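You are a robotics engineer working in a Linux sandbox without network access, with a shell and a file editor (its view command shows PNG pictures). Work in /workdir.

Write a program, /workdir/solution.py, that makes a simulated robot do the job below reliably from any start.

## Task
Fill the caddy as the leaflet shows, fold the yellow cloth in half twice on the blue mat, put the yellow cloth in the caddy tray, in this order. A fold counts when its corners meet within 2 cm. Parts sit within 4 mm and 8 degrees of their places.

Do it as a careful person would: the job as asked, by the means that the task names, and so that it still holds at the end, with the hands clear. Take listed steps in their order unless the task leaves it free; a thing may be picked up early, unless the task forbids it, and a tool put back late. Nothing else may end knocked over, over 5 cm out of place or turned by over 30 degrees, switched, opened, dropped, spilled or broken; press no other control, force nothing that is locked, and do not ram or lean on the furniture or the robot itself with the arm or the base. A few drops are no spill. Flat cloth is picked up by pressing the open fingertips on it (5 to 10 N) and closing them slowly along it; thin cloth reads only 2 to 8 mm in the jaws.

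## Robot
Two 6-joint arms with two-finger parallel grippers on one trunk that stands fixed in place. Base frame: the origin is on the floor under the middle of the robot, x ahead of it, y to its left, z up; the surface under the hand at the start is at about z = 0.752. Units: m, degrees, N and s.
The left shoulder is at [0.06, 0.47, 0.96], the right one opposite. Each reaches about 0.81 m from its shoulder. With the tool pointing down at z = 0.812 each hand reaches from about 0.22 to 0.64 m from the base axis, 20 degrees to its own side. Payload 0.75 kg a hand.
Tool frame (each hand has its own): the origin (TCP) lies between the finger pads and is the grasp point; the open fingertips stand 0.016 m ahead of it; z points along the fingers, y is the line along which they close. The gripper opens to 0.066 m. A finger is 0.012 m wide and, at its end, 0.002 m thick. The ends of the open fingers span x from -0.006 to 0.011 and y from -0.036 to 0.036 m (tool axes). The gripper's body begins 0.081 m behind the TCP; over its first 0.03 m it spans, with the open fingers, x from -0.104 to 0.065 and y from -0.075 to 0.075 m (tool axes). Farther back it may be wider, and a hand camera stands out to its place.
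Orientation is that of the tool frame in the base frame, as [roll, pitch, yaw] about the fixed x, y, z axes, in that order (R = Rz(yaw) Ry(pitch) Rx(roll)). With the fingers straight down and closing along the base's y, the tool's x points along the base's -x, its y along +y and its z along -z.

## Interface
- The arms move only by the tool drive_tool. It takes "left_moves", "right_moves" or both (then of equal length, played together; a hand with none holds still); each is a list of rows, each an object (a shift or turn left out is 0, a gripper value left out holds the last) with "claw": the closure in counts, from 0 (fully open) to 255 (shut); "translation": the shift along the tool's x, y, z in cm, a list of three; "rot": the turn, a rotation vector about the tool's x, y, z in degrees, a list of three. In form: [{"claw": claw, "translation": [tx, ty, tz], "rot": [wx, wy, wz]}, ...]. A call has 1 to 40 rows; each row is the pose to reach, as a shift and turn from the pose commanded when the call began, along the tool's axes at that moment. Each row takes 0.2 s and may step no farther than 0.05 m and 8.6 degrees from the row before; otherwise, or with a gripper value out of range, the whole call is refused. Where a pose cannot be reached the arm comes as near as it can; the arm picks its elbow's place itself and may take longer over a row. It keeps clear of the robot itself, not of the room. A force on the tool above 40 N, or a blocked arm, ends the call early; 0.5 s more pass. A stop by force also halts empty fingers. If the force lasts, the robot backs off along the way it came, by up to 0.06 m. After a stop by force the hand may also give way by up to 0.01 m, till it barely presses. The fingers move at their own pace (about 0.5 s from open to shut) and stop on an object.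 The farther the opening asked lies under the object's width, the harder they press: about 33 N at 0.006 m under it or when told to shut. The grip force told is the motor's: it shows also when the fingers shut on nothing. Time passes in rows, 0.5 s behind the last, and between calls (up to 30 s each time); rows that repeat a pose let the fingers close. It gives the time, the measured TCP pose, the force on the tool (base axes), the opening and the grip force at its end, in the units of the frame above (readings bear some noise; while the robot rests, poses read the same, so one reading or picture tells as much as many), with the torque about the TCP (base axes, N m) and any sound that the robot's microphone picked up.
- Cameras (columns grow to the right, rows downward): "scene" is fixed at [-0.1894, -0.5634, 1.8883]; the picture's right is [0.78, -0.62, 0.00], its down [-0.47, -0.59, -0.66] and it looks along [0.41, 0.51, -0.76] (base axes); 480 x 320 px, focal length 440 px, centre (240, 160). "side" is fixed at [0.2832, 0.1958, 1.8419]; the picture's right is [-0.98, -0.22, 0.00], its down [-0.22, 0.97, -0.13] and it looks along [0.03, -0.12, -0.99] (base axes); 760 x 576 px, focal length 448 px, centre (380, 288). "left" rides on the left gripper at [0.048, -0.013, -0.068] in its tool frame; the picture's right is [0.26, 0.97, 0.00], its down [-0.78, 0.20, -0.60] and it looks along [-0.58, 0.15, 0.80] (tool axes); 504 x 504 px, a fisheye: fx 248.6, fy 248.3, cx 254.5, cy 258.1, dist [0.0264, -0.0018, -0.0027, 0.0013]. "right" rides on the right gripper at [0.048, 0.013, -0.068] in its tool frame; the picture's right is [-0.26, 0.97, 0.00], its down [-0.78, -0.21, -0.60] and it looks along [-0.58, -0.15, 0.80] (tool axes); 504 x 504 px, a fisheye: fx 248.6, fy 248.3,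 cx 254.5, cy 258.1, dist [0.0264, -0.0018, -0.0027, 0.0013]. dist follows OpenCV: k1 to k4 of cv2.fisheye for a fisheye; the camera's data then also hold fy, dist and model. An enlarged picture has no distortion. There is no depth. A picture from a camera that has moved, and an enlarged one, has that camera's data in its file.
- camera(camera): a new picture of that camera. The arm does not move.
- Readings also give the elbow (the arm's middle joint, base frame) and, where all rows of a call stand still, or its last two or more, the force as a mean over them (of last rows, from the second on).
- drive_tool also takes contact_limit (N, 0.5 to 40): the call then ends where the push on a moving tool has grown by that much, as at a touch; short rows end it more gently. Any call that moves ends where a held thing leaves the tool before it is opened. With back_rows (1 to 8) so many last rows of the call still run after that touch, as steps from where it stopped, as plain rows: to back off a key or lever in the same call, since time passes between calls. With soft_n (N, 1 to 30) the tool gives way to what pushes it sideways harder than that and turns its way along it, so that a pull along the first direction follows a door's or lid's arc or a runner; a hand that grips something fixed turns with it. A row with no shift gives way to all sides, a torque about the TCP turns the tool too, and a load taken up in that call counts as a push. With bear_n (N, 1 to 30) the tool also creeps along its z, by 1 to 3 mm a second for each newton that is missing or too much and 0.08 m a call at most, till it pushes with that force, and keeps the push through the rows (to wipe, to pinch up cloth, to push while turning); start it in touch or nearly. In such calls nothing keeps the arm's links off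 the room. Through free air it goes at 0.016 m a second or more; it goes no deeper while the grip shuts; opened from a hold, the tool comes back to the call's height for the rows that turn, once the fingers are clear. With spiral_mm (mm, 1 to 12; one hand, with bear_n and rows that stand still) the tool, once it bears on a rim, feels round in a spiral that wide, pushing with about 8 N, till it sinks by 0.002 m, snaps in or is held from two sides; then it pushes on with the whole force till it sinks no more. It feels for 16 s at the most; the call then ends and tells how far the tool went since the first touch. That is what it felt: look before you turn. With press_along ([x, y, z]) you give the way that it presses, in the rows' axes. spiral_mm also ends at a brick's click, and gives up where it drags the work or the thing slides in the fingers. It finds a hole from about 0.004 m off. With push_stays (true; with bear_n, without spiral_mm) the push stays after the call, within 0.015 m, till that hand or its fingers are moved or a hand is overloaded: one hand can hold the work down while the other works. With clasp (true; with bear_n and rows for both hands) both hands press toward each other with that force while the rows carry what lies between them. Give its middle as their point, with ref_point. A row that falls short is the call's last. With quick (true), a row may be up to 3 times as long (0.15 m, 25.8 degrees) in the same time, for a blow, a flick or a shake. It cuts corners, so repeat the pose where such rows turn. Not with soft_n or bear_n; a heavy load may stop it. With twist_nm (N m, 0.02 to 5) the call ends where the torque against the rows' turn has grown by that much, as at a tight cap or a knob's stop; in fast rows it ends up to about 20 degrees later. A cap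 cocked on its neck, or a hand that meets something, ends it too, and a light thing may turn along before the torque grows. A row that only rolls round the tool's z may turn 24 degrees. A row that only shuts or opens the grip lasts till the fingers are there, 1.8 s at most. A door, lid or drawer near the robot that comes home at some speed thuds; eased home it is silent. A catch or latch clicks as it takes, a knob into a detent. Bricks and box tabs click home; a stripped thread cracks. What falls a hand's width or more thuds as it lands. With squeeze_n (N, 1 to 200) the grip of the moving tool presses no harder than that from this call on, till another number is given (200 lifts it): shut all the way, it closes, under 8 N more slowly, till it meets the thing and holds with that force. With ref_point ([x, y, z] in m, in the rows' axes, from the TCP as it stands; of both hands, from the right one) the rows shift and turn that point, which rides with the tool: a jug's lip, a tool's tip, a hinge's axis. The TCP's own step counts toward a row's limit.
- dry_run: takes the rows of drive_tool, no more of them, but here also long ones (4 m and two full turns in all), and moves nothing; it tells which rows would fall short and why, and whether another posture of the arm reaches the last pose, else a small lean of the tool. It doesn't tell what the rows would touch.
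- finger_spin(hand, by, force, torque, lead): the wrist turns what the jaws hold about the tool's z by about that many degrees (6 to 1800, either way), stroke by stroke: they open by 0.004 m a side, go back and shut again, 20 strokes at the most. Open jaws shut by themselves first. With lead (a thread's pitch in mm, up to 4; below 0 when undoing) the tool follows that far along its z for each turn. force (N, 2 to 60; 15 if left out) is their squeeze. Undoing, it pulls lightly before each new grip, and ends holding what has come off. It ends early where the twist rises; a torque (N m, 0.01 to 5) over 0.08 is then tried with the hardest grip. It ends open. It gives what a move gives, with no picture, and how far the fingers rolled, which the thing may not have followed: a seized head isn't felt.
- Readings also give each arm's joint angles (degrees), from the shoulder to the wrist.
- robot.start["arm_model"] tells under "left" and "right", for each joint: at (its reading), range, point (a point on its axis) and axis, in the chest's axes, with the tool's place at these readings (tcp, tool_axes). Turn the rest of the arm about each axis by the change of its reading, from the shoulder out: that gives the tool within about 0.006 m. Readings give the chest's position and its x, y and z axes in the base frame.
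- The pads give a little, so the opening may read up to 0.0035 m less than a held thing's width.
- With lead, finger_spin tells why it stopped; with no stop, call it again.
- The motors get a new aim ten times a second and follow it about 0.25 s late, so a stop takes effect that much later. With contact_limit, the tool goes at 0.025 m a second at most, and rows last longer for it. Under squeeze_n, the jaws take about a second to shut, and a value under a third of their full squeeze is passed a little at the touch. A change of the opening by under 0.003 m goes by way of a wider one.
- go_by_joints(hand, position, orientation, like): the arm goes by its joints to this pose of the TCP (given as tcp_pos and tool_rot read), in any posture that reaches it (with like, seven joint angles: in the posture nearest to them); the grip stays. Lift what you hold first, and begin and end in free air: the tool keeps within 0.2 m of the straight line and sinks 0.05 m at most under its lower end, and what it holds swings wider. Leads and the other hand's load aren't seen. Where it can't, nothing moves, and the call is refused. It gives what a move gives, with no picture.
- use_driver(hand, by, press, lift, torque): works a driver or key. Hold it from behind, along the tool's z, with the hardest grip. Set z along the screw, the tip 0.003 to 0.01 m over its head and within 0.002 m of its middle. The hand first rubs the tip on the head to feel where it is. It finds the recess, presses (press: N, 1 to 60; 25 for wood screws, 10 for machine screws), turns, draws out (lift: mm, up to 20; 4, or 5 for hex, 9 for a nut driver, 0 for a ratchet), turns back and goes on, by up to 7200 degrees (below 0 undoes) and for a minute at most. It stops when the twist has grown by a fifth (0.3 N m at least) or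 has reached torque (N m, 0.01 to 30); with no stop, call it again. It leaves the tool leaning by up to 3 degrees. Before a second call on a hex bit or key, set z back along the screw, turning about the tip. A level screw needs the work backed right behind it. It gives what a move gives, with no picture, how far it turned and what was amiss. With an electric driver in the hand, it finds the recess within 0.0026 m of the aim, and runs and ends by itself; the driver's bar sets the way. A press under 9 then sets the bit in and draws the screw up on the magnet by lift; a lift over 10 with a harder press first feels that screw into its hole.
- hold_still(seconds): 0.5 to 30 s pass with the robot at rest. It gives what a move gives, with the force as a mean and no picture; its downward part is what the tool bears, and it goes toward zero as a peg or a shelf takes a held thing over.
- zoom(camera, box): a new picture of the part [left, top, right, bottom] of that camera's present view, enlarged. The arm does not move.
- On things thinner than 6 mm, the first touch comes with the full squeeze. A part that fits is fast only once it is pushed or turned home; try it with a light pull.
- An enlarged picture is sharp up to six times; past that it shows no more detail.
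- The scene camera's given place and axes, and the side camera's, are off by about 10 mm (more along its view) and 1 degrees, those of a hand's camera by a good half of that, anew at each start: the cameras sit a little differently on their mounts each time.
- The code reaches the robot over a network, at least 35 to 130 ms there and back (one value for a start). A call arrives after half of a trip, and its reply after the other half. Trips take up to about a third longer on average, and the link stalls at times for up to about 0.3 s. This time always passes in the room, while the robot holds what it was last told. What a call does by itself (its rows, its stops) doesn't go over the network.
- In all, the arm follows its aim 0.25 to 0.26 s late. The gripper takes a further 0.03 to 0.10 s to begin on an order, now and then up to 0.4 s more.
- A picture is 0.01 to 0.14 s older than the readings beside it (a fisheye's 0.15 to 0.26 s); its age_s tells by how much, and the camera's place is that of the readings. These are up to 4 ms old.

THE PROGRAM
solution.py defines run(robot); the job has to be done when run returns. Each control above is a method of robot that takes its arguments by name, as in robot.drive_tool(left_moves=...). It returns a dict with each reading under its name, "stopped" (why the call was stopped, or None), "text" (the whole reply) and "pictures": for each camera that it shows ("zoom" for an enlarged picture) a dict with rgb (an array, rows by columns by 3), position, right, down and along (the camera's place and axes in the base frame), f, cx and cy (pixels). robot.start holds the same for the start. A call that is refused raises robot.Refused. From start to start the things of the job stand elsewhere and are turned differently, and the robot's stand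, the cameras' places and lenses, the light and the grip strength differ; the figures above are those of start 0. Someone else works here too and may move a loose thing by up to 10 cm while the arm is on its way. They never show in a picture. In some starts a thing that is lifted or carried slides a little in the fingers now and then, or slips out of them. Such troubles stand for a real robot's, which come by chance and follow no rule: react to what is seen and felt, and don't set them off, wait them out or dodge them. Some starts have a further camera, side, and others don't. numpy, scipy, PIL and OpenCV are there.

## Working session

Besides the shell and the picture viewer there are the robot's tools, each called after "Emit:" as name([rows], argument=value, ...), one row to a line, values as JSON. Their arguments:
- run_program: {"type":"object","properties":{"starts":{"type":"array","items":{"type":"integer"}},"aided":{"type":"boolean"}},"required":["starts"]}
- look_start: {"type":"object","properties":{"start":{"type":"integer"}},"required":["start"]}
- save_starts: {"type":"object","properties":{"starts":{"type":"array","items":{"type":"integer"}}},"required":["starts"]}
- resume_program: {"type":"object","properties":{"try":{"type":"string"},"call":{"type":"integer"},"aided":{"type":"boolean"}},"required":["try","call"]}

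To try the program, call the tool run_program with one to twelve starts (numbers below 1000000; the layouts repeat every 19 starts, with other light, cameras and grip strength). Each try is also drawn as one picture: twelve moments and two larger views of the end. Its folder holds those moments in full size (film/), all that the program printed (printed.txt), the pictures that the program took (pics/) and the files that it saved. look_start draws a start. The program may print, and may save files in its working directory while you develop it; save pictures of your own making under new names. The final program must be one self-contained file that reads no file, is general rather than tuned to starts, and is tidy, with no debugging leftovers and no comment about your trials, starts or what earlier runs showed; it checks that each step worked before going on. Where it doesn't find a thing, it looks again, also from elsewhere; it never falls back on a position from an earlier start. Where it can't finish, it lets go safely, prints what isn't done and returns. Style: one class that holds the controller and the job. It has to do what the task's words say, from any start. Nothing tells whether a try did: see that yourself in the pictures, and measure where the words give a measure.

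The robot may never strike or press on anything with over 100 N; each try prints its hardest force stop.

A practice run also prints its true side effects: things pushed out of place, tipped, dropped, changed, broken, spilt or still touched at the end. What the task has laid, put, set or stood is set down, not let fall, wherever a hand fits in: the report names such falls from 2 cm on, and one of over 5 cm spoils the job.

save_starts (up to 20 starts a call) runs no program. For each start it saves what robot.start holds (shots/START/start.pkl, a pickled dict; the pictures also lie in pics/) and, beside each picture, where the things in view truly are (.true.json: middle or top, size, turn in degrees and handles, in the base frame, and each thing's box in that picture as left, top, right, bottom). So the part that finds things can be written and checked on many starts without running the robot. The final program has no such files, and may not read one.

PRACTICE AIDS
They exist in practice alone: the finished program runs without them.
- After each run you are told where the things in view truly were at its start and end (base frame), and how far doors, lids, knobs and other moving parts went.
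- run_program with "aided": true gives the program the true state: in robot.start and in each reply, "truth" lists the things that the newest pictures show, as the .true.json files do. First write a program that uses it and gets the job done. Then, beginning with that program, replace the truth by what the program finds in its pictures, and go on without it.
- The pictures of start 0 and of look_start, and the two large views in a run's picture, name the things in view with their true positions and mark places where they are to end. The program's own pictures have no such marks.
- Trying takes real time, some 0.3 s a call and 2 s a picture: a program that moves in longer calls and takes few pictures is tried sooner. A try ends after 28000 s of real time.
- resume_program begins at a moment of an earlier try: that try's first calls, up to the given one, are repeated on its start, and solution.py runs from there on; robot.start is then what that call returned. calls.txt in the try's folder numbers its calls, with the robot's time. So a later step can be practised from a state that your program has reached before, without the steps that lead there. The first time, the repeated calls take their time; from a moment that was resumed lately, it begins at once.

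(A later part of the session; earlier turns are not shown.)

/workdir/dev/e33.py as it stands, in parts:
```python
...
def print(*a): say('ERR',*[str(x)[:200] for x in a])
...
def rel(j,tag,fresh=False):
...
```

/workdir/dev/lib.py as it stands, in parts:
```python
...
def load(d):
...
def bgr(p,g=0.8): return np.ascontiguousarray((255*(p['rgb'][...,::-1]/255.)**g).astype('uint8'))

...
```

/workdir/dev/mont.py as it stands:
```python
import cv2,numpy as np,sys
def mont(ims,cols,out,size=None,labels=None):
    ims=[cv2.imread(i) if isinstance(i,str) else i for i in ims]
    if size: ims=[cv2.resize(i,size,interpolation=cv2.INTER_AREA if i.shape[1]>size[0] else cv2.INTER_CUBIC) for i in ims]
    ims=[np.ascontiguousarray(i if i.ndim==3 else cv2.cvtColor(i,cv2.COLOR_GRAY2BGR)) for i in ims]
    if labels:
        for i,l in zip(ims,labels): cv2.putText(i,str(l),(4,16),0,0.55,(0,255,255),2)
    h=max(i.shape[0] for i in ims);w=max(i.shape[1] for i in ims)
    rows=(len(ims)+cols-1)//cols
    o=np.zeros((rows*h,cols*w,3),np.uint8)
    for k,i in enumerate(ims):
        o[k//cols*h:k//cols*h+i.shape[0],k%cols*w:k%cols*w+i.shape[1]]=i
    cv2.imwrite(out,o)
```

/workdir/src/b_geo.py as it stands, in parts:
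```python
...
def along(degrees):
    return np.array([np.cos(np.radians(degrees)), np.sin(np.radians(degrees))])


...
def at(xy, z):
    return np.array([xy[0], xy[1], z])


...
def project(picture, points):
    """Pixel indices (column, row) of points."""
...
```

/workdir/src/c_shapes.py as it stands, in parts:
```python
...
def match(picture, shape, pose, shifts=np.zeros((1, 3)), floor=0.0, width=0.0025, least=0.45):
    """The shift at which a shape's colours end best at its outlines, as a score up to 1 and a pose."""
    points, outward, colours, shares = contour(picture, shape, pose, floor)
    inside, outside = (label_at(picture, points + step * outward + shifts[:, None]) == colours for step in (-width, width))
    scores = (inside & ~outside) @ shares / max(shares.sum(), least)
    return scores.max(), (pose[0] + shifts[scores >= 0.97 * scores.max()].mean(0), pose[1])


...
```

Emit:
run_program(starts=[190,192,195,198,200,201,203,204,205,206,207,208], aided=true)

```text
start 190: the program ran to its end; ended at 728 s after 411 calls; force stops 0; side effects: none; picture: runs/043_start190/film.png
truly, at the start (base frame, m): screen mist bottle middle [0.328, 0.282, 0.806], turned -40.0 degrees; dusting brush middle [0.457, 0.287, 0.796], turned 64.0 degrees; swab box middle [0.379, 0.444, 0.79], turned 41.0 degrees; lens pen middle [0.291, 0.385, 0.796], turned -103.0 degrees; dropper bottle middle [0.282, 0.342, 0.793], turned -98.0 degrees; yellow cloth middle [0.582, 0.351, 0.767], its own corners [[0.47, 0.416, 0.751], [0.478, 0.311, 0.751], [0.663, 0.248, 0.751], [0.667, 0.454, 0.751]], 38% lying open; blue mat top [0.47, 0.04, 0.752], turned -90.0 degrees; caddy tray top [0.405, -0.27, 0.754], turned -90.0 degrees; cleaning caddy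 middle [0.433, -0.27, 0.767], turned -90.0 degrees
truly, at the end (base frame, m): screen mist bottle middle [0.532, -0.193, 0.81], turned -100.0 degrees; dusting brush middle [0.533, -0.237, 0.8], turned 33.0 degrees; swab box middle [0.532, -0.279, 0.794], turned 0.0 degrees; lens pen middle [0.532, -0.315, 0.8], turned -72.0 degrees; dropper bottle middle [0.533, -0.35, 0.797], turned -128.0 degrees; yellow cloth middle [0.406, -0.268, 0.759], its own corners [[0.343, -0.196, 0.755], [0.341, -0.196, 0.759], [0.343, -0.184, 0.758], [0.343, -0.193, 0.757]], 27% lying open; blue mat top [0.47, 0.04, 0.752], turned -90.0 degrees; caddy tray top [0.405, -0.27, 0.754], turned -90.0 degrees; cleaning caddy middle [0.433, -0.27, 0.767], turned -90.0 degrees

start 192: the program ran to its end; ended at 1098 s after 600 calls; force stops 0; side effects: none; picture: runs/043_start192/film.png
truly, at the start (base frame, m): screen mist bottle middle [0.309, 0.08, 0.808], turned -50.0 degrees; dusting brush middle [0.448, 0.271, 0.796], turned 77.0 degrees; swab box middle [0.318, 0.345, 0.79], turned -116.0 degrees; lens pen middle [0.499, 0.448, 0.796], turned -114.0 degrees; dropper bottle middle [0.386, 0.315, 0.793], turned 125.0 degrees; yellow cloth middle [0.582, 0.351, 0.767], its own corners [[0.47, 0.416, 0.751], [0.478, 0.311, 0.751], [0.663, 0.248, 0.751], [0.667, 0.454, 0.751]], 38% lying open; blue mat top [0.47, 0.04, 0.752], turned -90.0 degrees; caddy tray top [0.405, -0.27, 0.754], turned -90.0 degrees; cleaning caddy middle [0.433, -0.27, 0.767], turned -90.0 degrees
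truly, at the end (base frame, m): screen mist bottle middle [0.534, -0.193, 0.81], turned -81.0 degrees; dusting brush middle [0.533, -0.237, 0.8], turned 61.0 degrees; swab box middle [0.532, -0.277, 0.794], turned -90.0 degrees; lens pen middle [0.532, -0.314, 0.8], turned -150.0 degrees; dropper bottle middle [0.532, -0.35, 0.797], turned 94.0 degrees; yellow cloth middle [0.4, 0.074, 0.773], its own corners [[0.388, 0.014, 0.753], [0.374, 0.103, 0.753], [0.385, 0.099, 0.771], [0.367, 0.001, 0.759]], 20% lying open; blue mat top [0.47, 0.04, 0.752], turned -90.0 degrees; caddy tray top [0.405, -0.27, 0.754], turned -90.0 degrees; cleaning caddy middle [0.433, -0.27, 0.767], turned -90.0 degrees; leaflet middle [0.796, -0.008, 0.883], turned -87.0 degrees

start 195: the program ran to its end; ended at 1003 s after 539 calls; force stops 1, the hardest at 48 N; side effects: none; picture: runs/043_start195/film.png
truly, at the start (base frame, m): screen mist bottle middle [0.352, 0.346, 0.806], turned 40.0 degrees; dusting brush middle [0.432, 0.201, 0.798], turned 20.0 degrees; swab box middle [0.32, 0.443, 0.79], turned 56.0 degrees; lens pen middle [0.459, 0.452, 0.796], turned -94.0 degrees; dropper bottle middle [0.412, 0.281, 0.793], turned 120.0 degrees; yellow cloth middle [0.546, 0.358, 0.771], its own corners [[0.448, 0.422, 0.761], [0.464, 0.307, 0.751], [0.607, 0.245, 0.751], [0.543, 0.381, 0.806]], 27% lying open; blue mat top [0.47, 0.04, 0.752], turned -90.0 degrees; caddy tray top [0.405, -0.27, 0.754], turned -90.0 degrees; cleaning caddy middle [0.433, -0.27, 0.767], turned -90.0 degrees
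truly, at the end (base frame, m): screen mist bottle middle [0.534, -0.194, 0.81], turned -22.0 degrees; dusting brush middle [0.533, -0.238, 0.8], turned -12.0 degrees; swab box middle [0.532, -0.279, 0.794], turned -1.0 degrees; lens pen middle [0.534, -0.316, 0.8], turned -128.0 degrees; dropper bottle middle [0.532, -0.35, 0.797], turned 91.0 degrees; yellow cloth middle [0.413, 0.049, 0.77], its own corners [[0.379, -0.036, 0.753], [0.42, -0.037, 0.764], [0.371, -0.003, 0.766], [0.362, -0.006, 0.756]], 20% lying open; blue mat top [0.47, 0.04, 0.752], turned -90.0 degrees; caddy tray top [0.405, -0.27, 0.754], turned -90.0 degrees; cleaning caddy middle [0.433, -0.27, 0.767], turned -90.0 degrees; leaflet middle [0.818, 0.145, 0.883], turned -89.0 degrees

start 198: the program ran to its end; ended at 1057 s after 562 calls; force stops 2, the hardest at 48 N; side effects: none; picture: runs/043_start198/film.png
truly, at the start (base frame, m): screen mist bottle middle [0.318, 0.285, 0.806], turned -52.0 degrees; dusting brush middle [0.434, 0.362, 0.796], turned 101.0 degrees; swab box middle [0.308, 0.443, 0.79], turned -109.0 degrees; lens pen middle [0.373, 0.301, 0.796], turned -69.0 degrees; dropper bottle middle [0.351, 0.185, 0.795], turned -131.0 degrees; yellow cloth middle [0.582, 0.351, 0.767], its own corners [[0.47, 0.416, 0.751], [0.478, 0.312, 0.751], [0.663, 0.249, 0.751], [0.667, 0.454, 0.751]], 38% lying open; blue mat top [0.47, 0.04, 0.752], turned -90.0 degrees; caddy tray top [0.405, -0.27, 0.754], turned -90.0 degrees; cleaning caddy middle [0.433, -0.27, 0.767], turned -90.0 degrees; leaflet middle [0.784, 0.017, 0.883], turned -88.0 degrees
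truly, at the end (base frame, m): screen mist bottle middle [0.534, -0.193, 0.81], turned -111.0 degrees; dusting brush middle [0.533, -0.236, 0.8], turned 70.0 degrees; swab box middle [0.533, -0.278, 0.794], turned 180.0 degrees; lens pen middle [0.533, -0.314, 0.8], turned -82.0 degrees; dropper bottle middle [0.533, -0.349, 0.797], turned -130.0 degrees; yellow cloth middle [0.39, 0.152, 0.758], its own corners [[0.234, 0.036, 0.762], [0.303, 0.232, 0.774], [0.484, 0.22, 0.755], [0.372, 0.218, 0.769]], 41% lying open; blue mat top [0.47, 0.04, 0.752], turned -90.0 degrees; caddy tray top [0.405, -0.27, 0.754], turned -90.0 degrees; cleaning caddy middle [0.433, -0.27, 0.767], turned -90.0 degrees

start 200: the program ran to its end; ended at 1042 s after 567 calls; force stops 0; side effects: none; picture: runs/043_start200/film.png
truly, at the start (base frame, m): screen mist bottle middle [0.403, 0.138, 0.808], turned -22.0 degrees; dusting brush middle [0.422, 0.327, 0.796], turned 44.0 degrees; swab box middle [0.335, 0.204, 0.792], turned -7.0 degrees; lens pen middle [0.332, 0.379, 0.796], turned -97.0 degrees; dropper bottle middle [0.283, 0.397, 0.793], turned 42.0 degrees; yellow cloth middle [0.556, 0.401, 0.768], its own corners [[0.439, 0.462, 0.751], [0.469, 0.364, 0.751], [0.645, 0.335, 0.751], [0.61, 0.493, 0.751]], 33% lying open; blue mat top [0.47, 0.09, 0.752], turned -90.0 degrees; caddy tray top [0.405, -0.22, 0.754], turned -90.0 degrees; cleaning caddy middle [0.433, -0.22, 0.767], turned -90.0 degrees
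truly, at the end (base frame, m): screen mist bottle middle [0.533, -0.144, 0.81], turned -66.0 degrees; dusting brush middle [0.533, -0.186, 0.8], turned 13.0 degrees; swab box middle [0.532, -0.229, 0.794], turned -90.0 degrees; lens pen middle [0.533, -0.266, 0.8], turned -129.0 degrees; dropper bottle middle [0.532, -0.301, 0.797], turned -2.0 degrees; yellow cloth middle [0.401, 0.1, 0.774], its own corners [[0.351, 0.008, 0.763], [0.354, 0.069, 0.754], [0.394, 0.135, 0.754], [0.4, 0.094, 0.762]], 23% lying open; blue mat top [0.47, 0.09, 0.752], turned -90.0 degrees; caddy tray top [0.405, -0.22, 0.754], turned -90.0 degrees; cleaning caddy middle [0.433, -0.22, 0.767], turned -90.0 degrees

start 201: the program ran to its end; ended at 1106 s after 597 calls; force stops 1, the hardest at 40 N; side effects: none; picture: runs/043_start201/film.png
truly, at the start (base frame, m): screen mist bottle middle [0.392, 0.364, 0.806], turned -75.0 degrees; dusting brush middle [0.398, 0.25, 0.796], turned 111.0 degrees; swab box middle [0.37, 0.425, 0.79], turned -139.0 degrees; lens pen middle [0.278, 0.266, 0.796], turned -86.0 degrees; dropper bottle middle [0.353, 0.07, 0.795], turned -131.0 degrees; yellow cloth middle [0.51, 0.315, 0.771], its own corners [[0.427, 0.397, 0.751], [0.447, 0.278, 0.751], [0.562, 0.232, 0.751], [0.518, 0.426, 0.756]], 24% lying open; blue mat top [0.42, -0.01, 0.752], turned -90.0 degrees; caddy tray top [0.355, -0.32, 0.754], turned -90.0 degrees; cleaning caddy middle [0.383, -0.32, 0.767], turned -90.0 degrees
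truly, at the end (base frame, m): screen mist bottle middle [0.483, -0.243, 0.81], turned -133.0 degrees; dusting brush middle [0.483, -0.286, 0.8], turned 95.0 degrees; swab box middle [0.482, -0.328, 0.794], turned 180.0 degrees; lens pen middle [0.483, -0.365, 0.8], turned -67.0 degrees; dropper bottle middle [0.483, -0.401, 0.797], turned -130.0 degrees; yellow cloth middle [0.354, -0.001, 0.765], its own corners [[0.262, -0.034, 0.755], [0.327, -0.011, 0.753], [0.295, 0.112, 0.755], [0.332, 0.133, 0.774]], 27% lying open; blue mat top [0.42, -0.01, 0.752], turned -90.0 degrees; caddy tray top [0.355, -0.32, 0.754], turned -90.0 degrees; cleaning caddy middle [0.383, -0.32, 0.767], turned -90.0 degrees

start 203: the program ran to its end; ended at 767 s after 429 calls; force stops 1, the hardest at 40 N; side effects: none; picture: runs/043_start203/film.png
truly, at the start (base frame, m): screen mist bottle middle [0.331, 0.254, 0.806], turned 138.0 degrees; dusting brush middle [0.508, 0.267, 0.796], turned 159.0 degrees; swab box middle [0.498, 0.455, 0.79], turned 104.0 degrees; lens pen middle [0.394, 0.408, 0.796], turned -72.0 degrees; dropper bottle middle [0.303, 0.374, 0.793], turned 66.0 degrees; yellow cloth middle [0.565, 0.36, 0.768], its own corners [[0.46, 0.435, 0.751], [0.49, 0.326, 0.751], [0.638, 0.261, 0.751], [0.625, 0.442, 0.751]], 28% lying open; blue mat top [0.47, 0.04, 0.752], turned -90.0 degrees; caddy tray top [0.405, -0.27, 0.754], turned -90.0 degrees; cleaning caddy middle [0.433, -0.27, 0.767], turned -90.0 degrees
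truly, at the end (base frame, m): screen mist bottle middle [0.534, -0.194, 0.81], turned 99.0 degrees; dusting brush middle [0.532, -0.236, 0.8], turned 128.0 degrees; swab box middle [0.532, -0.278, 0.794], turned 0.0 degrees; lens pen middle [0.532, -0.316, 0.8], turned -88.0 degrees; dropper bottle middle [0.532, -0.35, 0.797], turned 36.0 degrees; yellow cloth middle [0.404, -0.271, 0.76], its own corners [[0.335, -0.2, 0.76], [0.341, -0.203, 0.766], [0.34, -0.203, 0.768], [0.34, -0.199, 0.755]], 25% lying open; blue mat top [0.47, 0.04, 0.752], turned -90.0 degrees; caddy tray top [0.405, -0.27, 0.754], turned -90.0 degrees; cleaning caddy middle [0.433, -0.27, 0.767], turned -90.0 degrees

start 204: the program ran to its end; ended at 751 s after 424 calls; force stops 1, the hardest at 41 N; side effects: none; picture: runs/043_start204/film.png
truly, at the start (base frame, m): screen mist bottle middle [0.414, 0.453, 0.806], turned 158.0 degrees; dusting brush middle [0.274, 0.271, 0.796], turned -173.0 degrees; swab box middle [0.436, 0.187, 0.792], turned 39.0 degrees; lens pen middle [0.461, 0.359, 0.796], turned -87.0 degrees; dropper bottle middle [0.318, 0.34, 0.793], turned 135.0 degrees; yellow cloth middle [0.582, 0.351, 0.767], its own corners [[0.47, 0.416, 0.751], [0.478, 0.312, 0.751], [0.663, 0.249, 0.751], [0.667, 0.454, 0.751]], 38% lying open; blue mat top [0.47, 0.04, 0.752], turned -90.0 degrees; caddy tray top [0.405, -0.27, 0.754], turned -90.0 degrees; cleaning caddy middle [0.433, -0.27, 0.767], turned -90.0 degrees
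truly, at the end (base frame, m): screen mist bottle middle [0.532, -0.195, 0.81], turned 66.0 degrees; dusting brush middle [0.533, -0.238, 0.8], turned 173.0 degrees; swab box middle [0.534, -0.278, 0.794], turned 0.0 degrees; lens pen middle [0.533, -0.316, 0.8], turned -96.0 degrees; dropper bottle middle [0.532, -0.35, 0.797], turned 106.0 degrees; yellow cloth middle [0.396, -0.274, 0.76], its own corners [[0.324, -0.203, 0.756], [0.324, -0.211, 0.763], [0.327, -0.21, 0.764], [0.334, -0.202, 0.755]], 26% lying open; blue mat top [0.47, 0.04, 0.752], turned -90.0 degrees; caddy tray top [0.405, -0.271, 0.754], turned -90.0 degrees; cleaning caddy middle [0.433, -0.271, 0.767], turned -90.0 degrees

start 205: the program ran to its end; ended at 974 s after 569 calls; force stops 0; side effects: none; picture: runs/043_start205/film.png
truly, at the start (base frame, m): screen mist bottle middle [0.462, 0.282, 0.806], turned -56.0 degrees; dusting brush middle [0.377, 0.288, 0.796], turned -118.0 degrees; swab box middle [0.307, 0.398, 0.79], turned -170.0 degrees; lens pen middle [0.401, 0.347, 0.796], turned -97.0 degrees; dropper bottle middle [0.45, 0.367, 0.793], turned -108.0 degrees; yellow cloth middle [0.582, 0.351, 0.767], its own corners [[0.47, 0.416, 0.751], [0.478, 0.311, 0.751], [0.663, 0.248, 0.751], [0.667, 0.454, 0.751]], 38% lying open; blue mat top [0.47, 0.04, 0.752], turned -90.0 degrees; caddy tray top [0.405, -0.27, 0.754], turned -90.0 degrees; cleaning caddy middle [0.433, -0.27, 0.767], turned -90.0 degrees
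truly, at the end (base frame, m): screen mist bottle middle [0.532, -0.195, 0.81], turned -120.0 degrees; dusting brush middle [0.532, -0.238, 0.8], turned 167.0 degrees; swab box middle [0.533, -0.279, 0.794], turned 90.0 degrees; lens pen middle [0.533, -0.316, 0.8], turned -126.0 degrees; dropper bottle middle [0.533, -0.35, 0.797], turned -153.0 degrees; yellow cloth middle [0.409, -0.263, 0.759], its own corners [[0.352, -0.178, 0.757], [0.342, -0.195, 0.758], [0.341, -0.192, 0.755], [0.356, -0.177, 0.757]], 27% lying open; blue mat top [0.47, 0.04, 0.752], turned -90.0 degrees; caddy tray top [0.405, -0.272, 0.754], turned -89.0 degrees; cleaning caddy middle [0.433, -0.272, 0.767], turned -89.0 degrees

start 206: the program ran to its end; ended at 1070 s after 602 calls; force stops 1, the hardest at 40 N; side effects: none; picture: runs/043_start206/film.png
truly, at the start (base frame, m): screen mist bottle middle [0.283, 0.348, 0.806], turned -101.0 degrees; dusting brush middle [0.416, 0.439, 0.796], turned 74.0 degrees; swab box middle [0.348, 0.409, 0.79], turned 115.0 degrees; lens pen middle [0.417, 0.339, 0.796], turned -67.0 degrees; dropper bottle middle [0.428, 0.259, 0.793], turned 25.0 degrees; yellow cloth middle [0.582, 0.351, 0.767], its own corners [[0.47, 0.416, 0.751], [0.478, 0.311, 0.751], [0.663, 0.248, 0.751], [0.667, 0.454, 0.751]], 38% lying open; blue mat top [0.47, 0.04, 0.752], turned -90.0 degrees; caddy tray top [0.405, -0.27, 0.754], turned -90.0 degrees; cleaning caddy middle [0.433, -0.27, 0.767], turned -90.0 degrees
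truly, at the end (base frame, m): screen mist bottle middle [0.534, -0.194, 0.81], turned -161.0 degrees; dusting brush middle [0.533, -0.237, 0.8], turned 28.0 degrees; swab box middle [0.532, -0.278, 0.794], turned 0.0 degrees; lens pen middle [0.532, -0.316, 0.8], turned -81.0 degrees; dropper bottle middle [0.533, -0.351, 0.797], turned -5.0 degrees; yellow cloth middle [0.401, -0.261, 0.758], its own corners [[0.333, -0.188, 0.758], [0.334, -0.199, 0.775], [0.336, -0.189, 0.755], [0.337, -0.187, 0.757]], 26% lying open; blue mat top [0.47, 0.04, 0.752], turned -90.0 degrees; caddy tray top [0.405, -0.27, 0.754], turned -90.0 degrees; cleaning caddy middle [0.433, -0.27, 0.767], turned -90.0 degrees

start 207: the program ran to its end; ended at 1016 s after 578 calls; force stops 3, the hardest at 42 N; side effects: none; picture: runs/043_start207/film.png
truly, at the start (base frame, m): screen mist bottle middle [0.468, 0.25, 0.806], turned 37.0 degrees; dusting brush middle [0.417, 0.419, 0.796], turned -74.0 degrees; swab box middle [0.405, 0.296, 0.79], turned -64.0 degrees; lens pen middle [0.269, 0.305, 0.796], turned -76.0 degrees; dropper bottle middle [0.401, 0.344, 0.793], turned -160.0 degrees; yellow cloth middle [0.582, 0.351, 0.767], its own corners [[0.47, 0.416, 0.751], [0.478, 0.311, 0.751], [0.663, 0.248, 0.751], [0.667, 0.454, 0.751]], 38% lying open; blue mat top [0.47, 0.04, 0.752], turned -90.0 degrees; caddy tray top [0.405, -0.27, 0.754], turned -90.0 degrees; cleaning caddy middle [0.433, -0.27, 0.767], turned -90.0 degrees
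truly, at the end (base frame, m): screen mist bottle middle [0.534, -0.194, 0.81], turned -23.0 degrees; dusting brush middle [0.533, -0.237, 0.8], turned -119.0 degrees; swab box middle [0.533, -0.279, 0.794], turned -90.0 degrees; lens pen middle [0.534, -0.315, 0.8], turned -62.0 degrees; dropper bottle middle [0.532, -0.351, 0.797], turned 170.0 degrees; yellow cloth middle [0.394, -0.264, 0.759], its own corners [[0.325, -0.202, 0.767], [0.328, -0.202, 0.767], [0.326, -0.192, 0.755], [0.333, -0.185, 0.756]], 27% lying open; blue mat top [0.47, 0.04, 0.752], turned -90.0 degrees; caddy tray top [0.405, -0.27, 0.754], turned -90.0 degrees; cleaning caddy middle [0.433, -0.27, 0.767], turned -90.0 degrees

start 208: the program ran to its end; ended at 1070 s after 604 calls; force stops 3, the hardest at 40 N; side effects: none; picture: runs/043_start208/film.png
truly, at the start (base frame, m): screen mist bottle middle [0.467, 0.236, 0.808], turned 46.0 degrees; dusting brush middle [0.317, 0.398, 0.796], turned 86.0 degrees; swab box middle [0.29, 0.506, 0.79], turned 117.0 degrees; lens pen middle [0.34, 0.5, 0.796], turned -83.0 degrees; dropper bottle middle [0.372, 0.375, 0.793], turned -39.0 degrees; yellow cloth middle [0.508, 0.421, 0.769], its own corners [[0.396, 0.459, 0.757], [0.432, 0.383, 0.751], [0.561, 0.335, 0.751], [0.571, 0.525, 0.751]], 34% lying open; blue mat top [0.42, 0.09, 0.752], turned -90.0 degrees; caddy tray top [0.355, -0.22, 0.754], turned -90.0 degrees; cleaning caddy middle [0.383, -0.22, 0.767], turned -90.0 degrees
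truly, at the end (base frame, m): screen mist bottle middle [0.484, -0.143, 0.81], turned 1.0 degrees; dusting brush middle [0.483, -0.187, 0.8], turned 79.0 degrees; swab box middle [0.483, -0.229, 0.794], turned 0.0 degrees; lens pen middle [0.483, -0.265, 0.8], turned -114.0 degrees; dropper bottle middle [0.483, -0.301, 0.797], turned -69.0 degrees; yellow cloth middle [0.35, -0.211, 0.759], its own corners [[0.285, -0.145, 0.769], [0.28, -0.141, 0.757], [0.286, -0.129, 0.763], [0.283, -0.144, 0.759]], 26% lying open; blue mat top [0.42, 0.09, 0.752], turned -90.0 degrees; caddy tray top [0.355, -0.22, 0.754], turned -90.0 degrees; cleaning caddy middle [0.383, -0.22, 0.767], turned -90.0 degrees
```

```bash
cd /workdir; cat > dev/r3.py <<'E'
import sys,re,glob
r=int(sys.argv[1]);S=sys.argv[2].split(',') if len(sys.argv)>2 else [d.split('start')[1] for d in sorted(glob.glob(f'runs/{r:03d}_*'))]
for s in S:
    T=open(f'runs/{r:03d}_start{s}/out.txt').read()
    if 'VARIANT' not in T: print('==',s,T[-300:]);continue
    L=T.split('VARIANT')[1].split('\n');o=''
    for l in L[1:]:
        m=re.match(r'\s*([\d.]+) (\w+) (\w*) ?-> (.*) p(\d+)',l)
        if m:
            try: v=eval(m[4])
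            except Exception: v=m[4]
            if m[2]=='scoop' and len(v[-1])>1: o+='\n   GRIP%d b%d gap%.1f %s'%(v[-1][1],v[-1][0]*1000,v[5]*1000,str(v[8]).replace(' ',''))
            elif m[2]=='fold_once': o+='\n F1' if v[0] else '.'
            elif m[2]=='folded': o+=' ok' if v[0] else ' REJECT%s %d p%s\n'%([int(x) for x in v[1]],v[2],m[5])
            elif m[2]=='even_corner': o+=' =%s;'%v
            elif m[2]=='stroke': o+=' ->'+str(v).replace(' ','')
            elif m[2]=='holds_both_layers': o+=' BOTH' if v else ' no'
            elif m[2]=='hanging_length': o+='h'
        elif l.startswith('REL'):
            w=l.split()
            if w[1] in('one','raw','end'): rel=' '.join(w[2:]);o+=' END '+rel+'\n' if w[1]=='end' else ''
        elif l.startswith('SEEN'):
            w=l.split(None,2);x=rel.split();o+=' '+(w[1]+(x[1] if w[1]=='l' else x[3]) if x[0]=='L' else rel.replace(' max ','m').replace(' ',''))+w[2].replace(' ','')
        elif l.startswith('ERR'): o+=' !'+l[4:40]
        elif 'stopped' in l and 'held thin' not in l: o+=' STOP'
        elif 'Error' in l and not l.startswith(' '): o+=' '+l[:60]
    print('==',s,L[0].split(None,2)[2],o)
E
python3 dev/r3.py 43
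```

```text
== 190 two 0.029 7 0.004 four 0.026 5 inset 0.015 .
 F1 l(3,6,10)[3,0]2 =10; r(-5,8,0)[0,6]1 =9; ok
   GRIP2 b29 gap2.3 [1,0,-8,-5,-3] no l(2,4,10)[2,0]2 =8; r(-13,4,1)[0,0]3 ->[0,8] r(-14,7,0)[0,0]1 =4; ok
   GRIP2 b32 gap3.3 [-2,-2,-2,-1,-1] BOTH (-1,2,2)(-8,8,3)(-1,6,5)m11[3,4]2 ->[4,-2] (-1,2,2)(-7,7,3)(-2,5,5)m10[2,4]2 =7; ok
   GRIP4 b26 gap8.6 [-4,-1,0,1,0] (-1,1,2)(-6,1,4)(-6,-14,5)m16[-1,17]0 ->[6,13] (0,3,2)(0,12,3)(-2,0,4)m12[-2,14]0 =14; ok END (0,3,2) (0,12,3) (-2,0,4) max 12

== 192 two 0.035 7 0.004 four 0.026 5 inset 0.024 ..
 F1 l(2,0,14)[3,3]1 =6; r(3,2,9)[0,0]0 =3; ok
   GRIP2 b35 gap2.9 [3,-2,-5,-1,-2] no REJECT[299, 114, 313, 141] 12 p27
h.
 F1 l(3,4,15)[4,4]2 =8; r(4,-4,12)[1,0]0 ->[-2,6] r(2,0,11)[1,0]0 =3; ok
   GRIP2 b35 gap3.2 [4,2,-2,-3,-4] BOTH (0,-4,12)(19,29,0)(10,9,24)m39[-1,21]14 ->[1,-4] (0,-4,10)(15,30,0)(10,13,13)m38[-2,17]16 =999; REJECT[155, 149, 133, 126] 14 p63
 TimeoutError
== 195 two 0.029 12 0.004 four 0.026 5 inset 0.024 ..
 F1 l(9,-3,4)[7,-5]5 =11; r(8,-1,14)[7,2]2 ->[-7,1] r(1,-3,12)[0,0]0 =4; ok STOP
   GRIP2 b29 gap2.5 [7,6,-8,-4,-4] no REJECT[293, 113, 297, 142] 18 p28
h.
 F1 REJECT[302, 122, 304, 92] 18 p49
h TimeoutError
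== 198 two 0.035 12 0.004 four 0.026 8 inset 0.015 ..
 F1 l(4,4,10)[2,0]0 =8; r(7,10,2)[3,-1]5 =6; ok STOP
   GRIP2 b35 gap2.5 [9,11,-4,-3,-3] no l(-3,-11,10)[-2,10]1 ->[5,12] l(0,1,9)[0,0]1 =5; r(-6,3,0)[0,0]4 =3; ok STOP
   GRIP2 b38 gap2.9 [10,14,-10,-5,-5] no REJECT[292, 99, 299, 137] 17 p35
h !the cloth slipped or caughth !the hands would meet TimeoutError
== 200 two 0.029 7 0.0055 four 0.026 8 inset 0.015 ..h..h.
 F1 l(-10,-2,0)[0,0]1 =7; r(8,10,3)[2,-1]2 =4; ok
   GRIP2 b29 gap2.9 [-5,-1,0,1,1] BOTH (-15,-12,-1)(-8,12,8)(-16,-5,18)m26[0,17]1 ->[4,-9] (-15,-11,-1)(-7,12,8)(-15,-9,17)m26[0,20]39 =999; REJECT[155, 144, 126, 151] 10 p64
 TimeoutError
== 201 two 0.035 7 0.0055 four 0.026 8 inset 0.024 .
 F1 REJECT[112, 184, 100, 229] 22 p15
h. !a corner of the cloth could not be th.
 F1 l(11,2,3)[9,-1]0 ->[-9,0] l(3,2,6)[0,0]0 =4; r(5,0,9)[4,-1]3 ->[-4,6] r(0,0,5)[0,0]5 =3; ok STOP
   GRIP2 b35 gap1.8 [5,8,-18,-13,-8] no REJECT[256, 127, 287, 141] 12 p66
 TimeoutError
== 203 two 0.029 12 0.0055 four 0.034 5 inset 0.024 ..
 F1 l(-21,-9,8)[0,0]0 ->[24,5] l(3,-4,9)[2,6]6 =9; r(-6,0,1)[0,0]5 ->[6,8] r(-3,5,0)[0,0]5 =6; ok STOP
   GRIP2 b29 gap2.7 [7,-4,-3,-3,-4] BOTH (-2,-5,9)(4,-14,14)(6,-14,16)m22[9,14]1 ->[-8,13] (-5,2,3)(-6,-2,11)(-4,1,11)m12[3,0]2 =9; ok
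   GRIP4 b34 gap3.3 [-6,-2,2,-2,-2] (-4,-3,6)(6,-12,12)(7,-16,12)m21[9,16]2 ->[-5,12] (-5,-1,5)(1,-4,11)(0,-4,13)m13[4,3]3 =7; ok END (-5,-1,5) (1,-4,11) (0,-4,13) max 13

== 204 two 0.035 12 0.0055 four 0.034 5 inset 0.015 ..
 F1 l(-5,-5,4)[-1,4]4 =8; r(3,5,2)[0,0]2 =5; ok STOP
   GRIP2 b35 gap3.2 [8,11,-8,-10,-7] BOTH (-9,-3,4)(-5,-22,12)(-6,-20,14)m25[4,18]2 ->[-2,15] (-9,-1,0)(-14,-5,7)(-13,-4,8)m16[2,0]1 =8; ok
   GRIP4 b34 gap3.0 [-6,2,3,0,-1] (-10,-3,2)(-10,-12,9)(-7,-12,10)m18[4,10]1 ->[0,6] (-10,-1,1)(-10,-9,8)(-7,-8,9)m15[4,7]1 =9; ok END (-10,-1,1) (-10,-9,8) (-7,-8,9) max 15

== 205 two 0.029 7 0.007 four 0.034 5 inset 0.015 .
 F1 l(-4,0,9)[0,0]1 =5; r(-7,-9,13)[0,0]1 ->[4,5] r(-5,-7,15)[0,2]3 =6; ok
   GRIP2 b29 gap2.3 [-3,2,6,-7,-6] no l(-4,-1,9)[0,0]2 =4; r(-5,-12,14)[0,0]4 =6; ok
   GRIP2 b32 gap2.4 [-4,0,4,-1,-3] no l(-4,-1,9)[0,0]2 =4; r(-16,-8,14)[0,0]4 =3; ok
   GRIP2 b35 gap2.4 [-4,0,4,-2,-4] no REJECT[296, 114, 303, 146] 12 p36
h
 F1 l(5,4,14)[4,-1]1 =10; r(2,2,1)[5,3]0 =9; ok
   GRIP2 b29 gap2.7 [-4,0,6,-3,-3] BOTH (2,0,4)(-2,-6,4)(-3,-18,5)m18[-4,17]1 ->[6,17] (6,8,1)(2,8,2)(-3,0,2)m12[-1,6]0 =9; ok
   GRIP4 b34 gap7.5 [-7,0,0,2,1] (6,4,3)(0,1,3)(-7,-20,3)m27[-7,20]2 ->[12,16] (15,15,2)(11,14,2)(1,-3,3)m22[-8,15]0 =16; ok END (15,15,2) (11,14,2) (1,-3,3) max 22

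== 206 two 0.035 7 0.007 four 0.034 8 inset 0.024 .
 F1 l(-1,2,9)[0,0]0 =6; r(-3,3,8)[0,0]0 =3; ok STOP
   GRIP2 b35 gap2.1 [2,5,12,-15,-10] no l(-1,2,9)[0,0]1 =6; r(-2,-8,6)[0,0]5 =3; ok
   GRIP2 b38 gap1.7 [-6,-1,6,2,-1] no l(-1,2,9)[0,0]2 =5; r(-9,-14,3)[0,0]4 =3; ok
   GRIP2 b41 gap2.4 [-5,1,4,-3,-4] no REJECT[275, 110, 275, 141] 18 p35
h.
 F1 l(0,2,8)[0,0]5 =7; r(4,0,12)[2,0]0 =5; ok
   GRIP2 b35 gap2.6 [-4,0,4,-4,-4] BOTH (1,1,2)(-6,5,2)(0,-5,23)m24[6,8]7 ->[0,2] (1,1,2)(-6,5,2)(-5,-3,22)m22[4,4]5 =8; ok
   GRIP4 b34 gap7.4 [0,1,-1,1,0] (0,0,3)(-5,-2,4)(-7,-21,20)m29[-1,16]4 ->[4,12] (1,2,2)(-3,1,3)(-2,-10,20)m22[4,7]5 =9; ok END (1,2,2) (-3,1,3) (-2,-10,20) max 22

== 207 two 0.029 12 0.007 four 0.034 8 inset 0.024 .
 F1 l(7,2,11)[6,-1]1 =9; r(7,-1,16)[8,4]2 ->[-8,-2] r(-3,-5,14)[1,1]1 =4; ok STOP
   GRIP2 b29 gap2.1 [6,8,-8,-4,-4] no l(5,1,11)[4,0]2 =8; r(-3,-5,13)[0,0]3 =3; ok STOP
   GRIP2 b32 gap2.1 [6,8,-10,-8,-5] no REJECT[284, 114, 290, 136] 17 p30
h.
 F1 l(7,0,3)[2,-1]2 =11; r(-10,7,-3)[0,3]2 =9; ok STOP
   GRIP2 b29 gap3.0 [4,7,-6,-4,-4] BOTH (7,0,3)(-4,-18,12)(4,-18,10)m22[7,14]3 ->[-7,12] (5,1,2)(-6,-16,10)(-3,-12,12)m21[0,9]2 =9; ok
   GRIP4 b34 gap4.0 [0,1,-4,-4,-3] (6,0,4)(-4,-28,11)(-2,-29,11)m31[2,23]3 ->[2,19] (7,7,1)(-1,-10,12)(2,-10,12)m21[5,13]6 =14; ok END (7,7,1) (-1,-10,12) (2,-10,12) max 21

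== 208 two 0.035 12 0.007 four 0.034 8 inset 0.015 ..
 F1 l(0,0,8)[0,0]1 =5; r(-1,2,0)[0,0]2 ->[2,6] r(3,10,3)[0,0]3 =5; ok STOP
   GRIP2 b35 gap1.5 [4,6,-2,-8,-5] no l(0,-1,8)[0,0]0 =5; r(1,8,2)[0,0]2 =3; ok STOP
   GRIP2 b38 gap2.6 [4,0,2,-6,-6] BOTH !the cloth is not where it was REJECT[145, 84, 192, 155] 24 p36
h..
 F1 l(-10,19,14)[0,0]1 ->[4,-18] l(-4,4,12)[0,0]3 =7; r(4,7,21)[4,0]6 =7; ok STOP
   GRIP2 b35 gap3.0 [2,2,5,-4,-4] BOTH (-6,5,7)(-8,-7,0)(-6,-14,9)m19[-2,20]1 ->[4,15] (-1,7,3)(-2,3,3)(-1,-1,14)m14[-1,6]0 =10; ok
   GRIP4 b34 gap6.6 [-2,1,0,-4,-3] (-2,2,3)(-6,-18,-4)(-5,-23,8)m25[-4,24]1 ->[8,20] (6,12,6)(3,-3,2)(5,-4,12)m17[3,15]2 =15; ok END (6,12,6) (3,-3,2) (5,-4,12) max 17
```

```bash
cd /workdir; cat > dev/d6.py <<'E'
from lib import *
import re
ims=[];lab=[]
for d in sorted(glob.glob(f'runs/{int(sys.argv[1]):03d}_*')):
    T=open(d+'/out.txt').read();L=None
    for m in re.finditer(r'scoop right -> \((.*), 2\)\) p(\d+)\n(?:.*\n){0,2}?.*holds_both_layers -> (\w+) p(\d+)',T):
        L=L or pickle.load(open(d+'/log.pkl','rb'));v=eval('('+m[1]+',2))');n=int(m[4])
        if n>int(m[2]):
            p=L['pics'][n];im=bgr(p,0.7);u=project(p,at(np.array(v[1])/1000+0.012*along(v[2]),0.754));cv2.circle(im,tuple(u.astype(int)),12,(0,0,255),1);ims.append(im[90:370,90:370]);lab.append('%s %.1f %s'%(d[-3:],1000*v[5],m[3]))
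mont(ims,5,'v/a.png',size=(300,300),labels=lab)
E
python3 dev/d6.py 43 && echo ok
```

```text
ok
```

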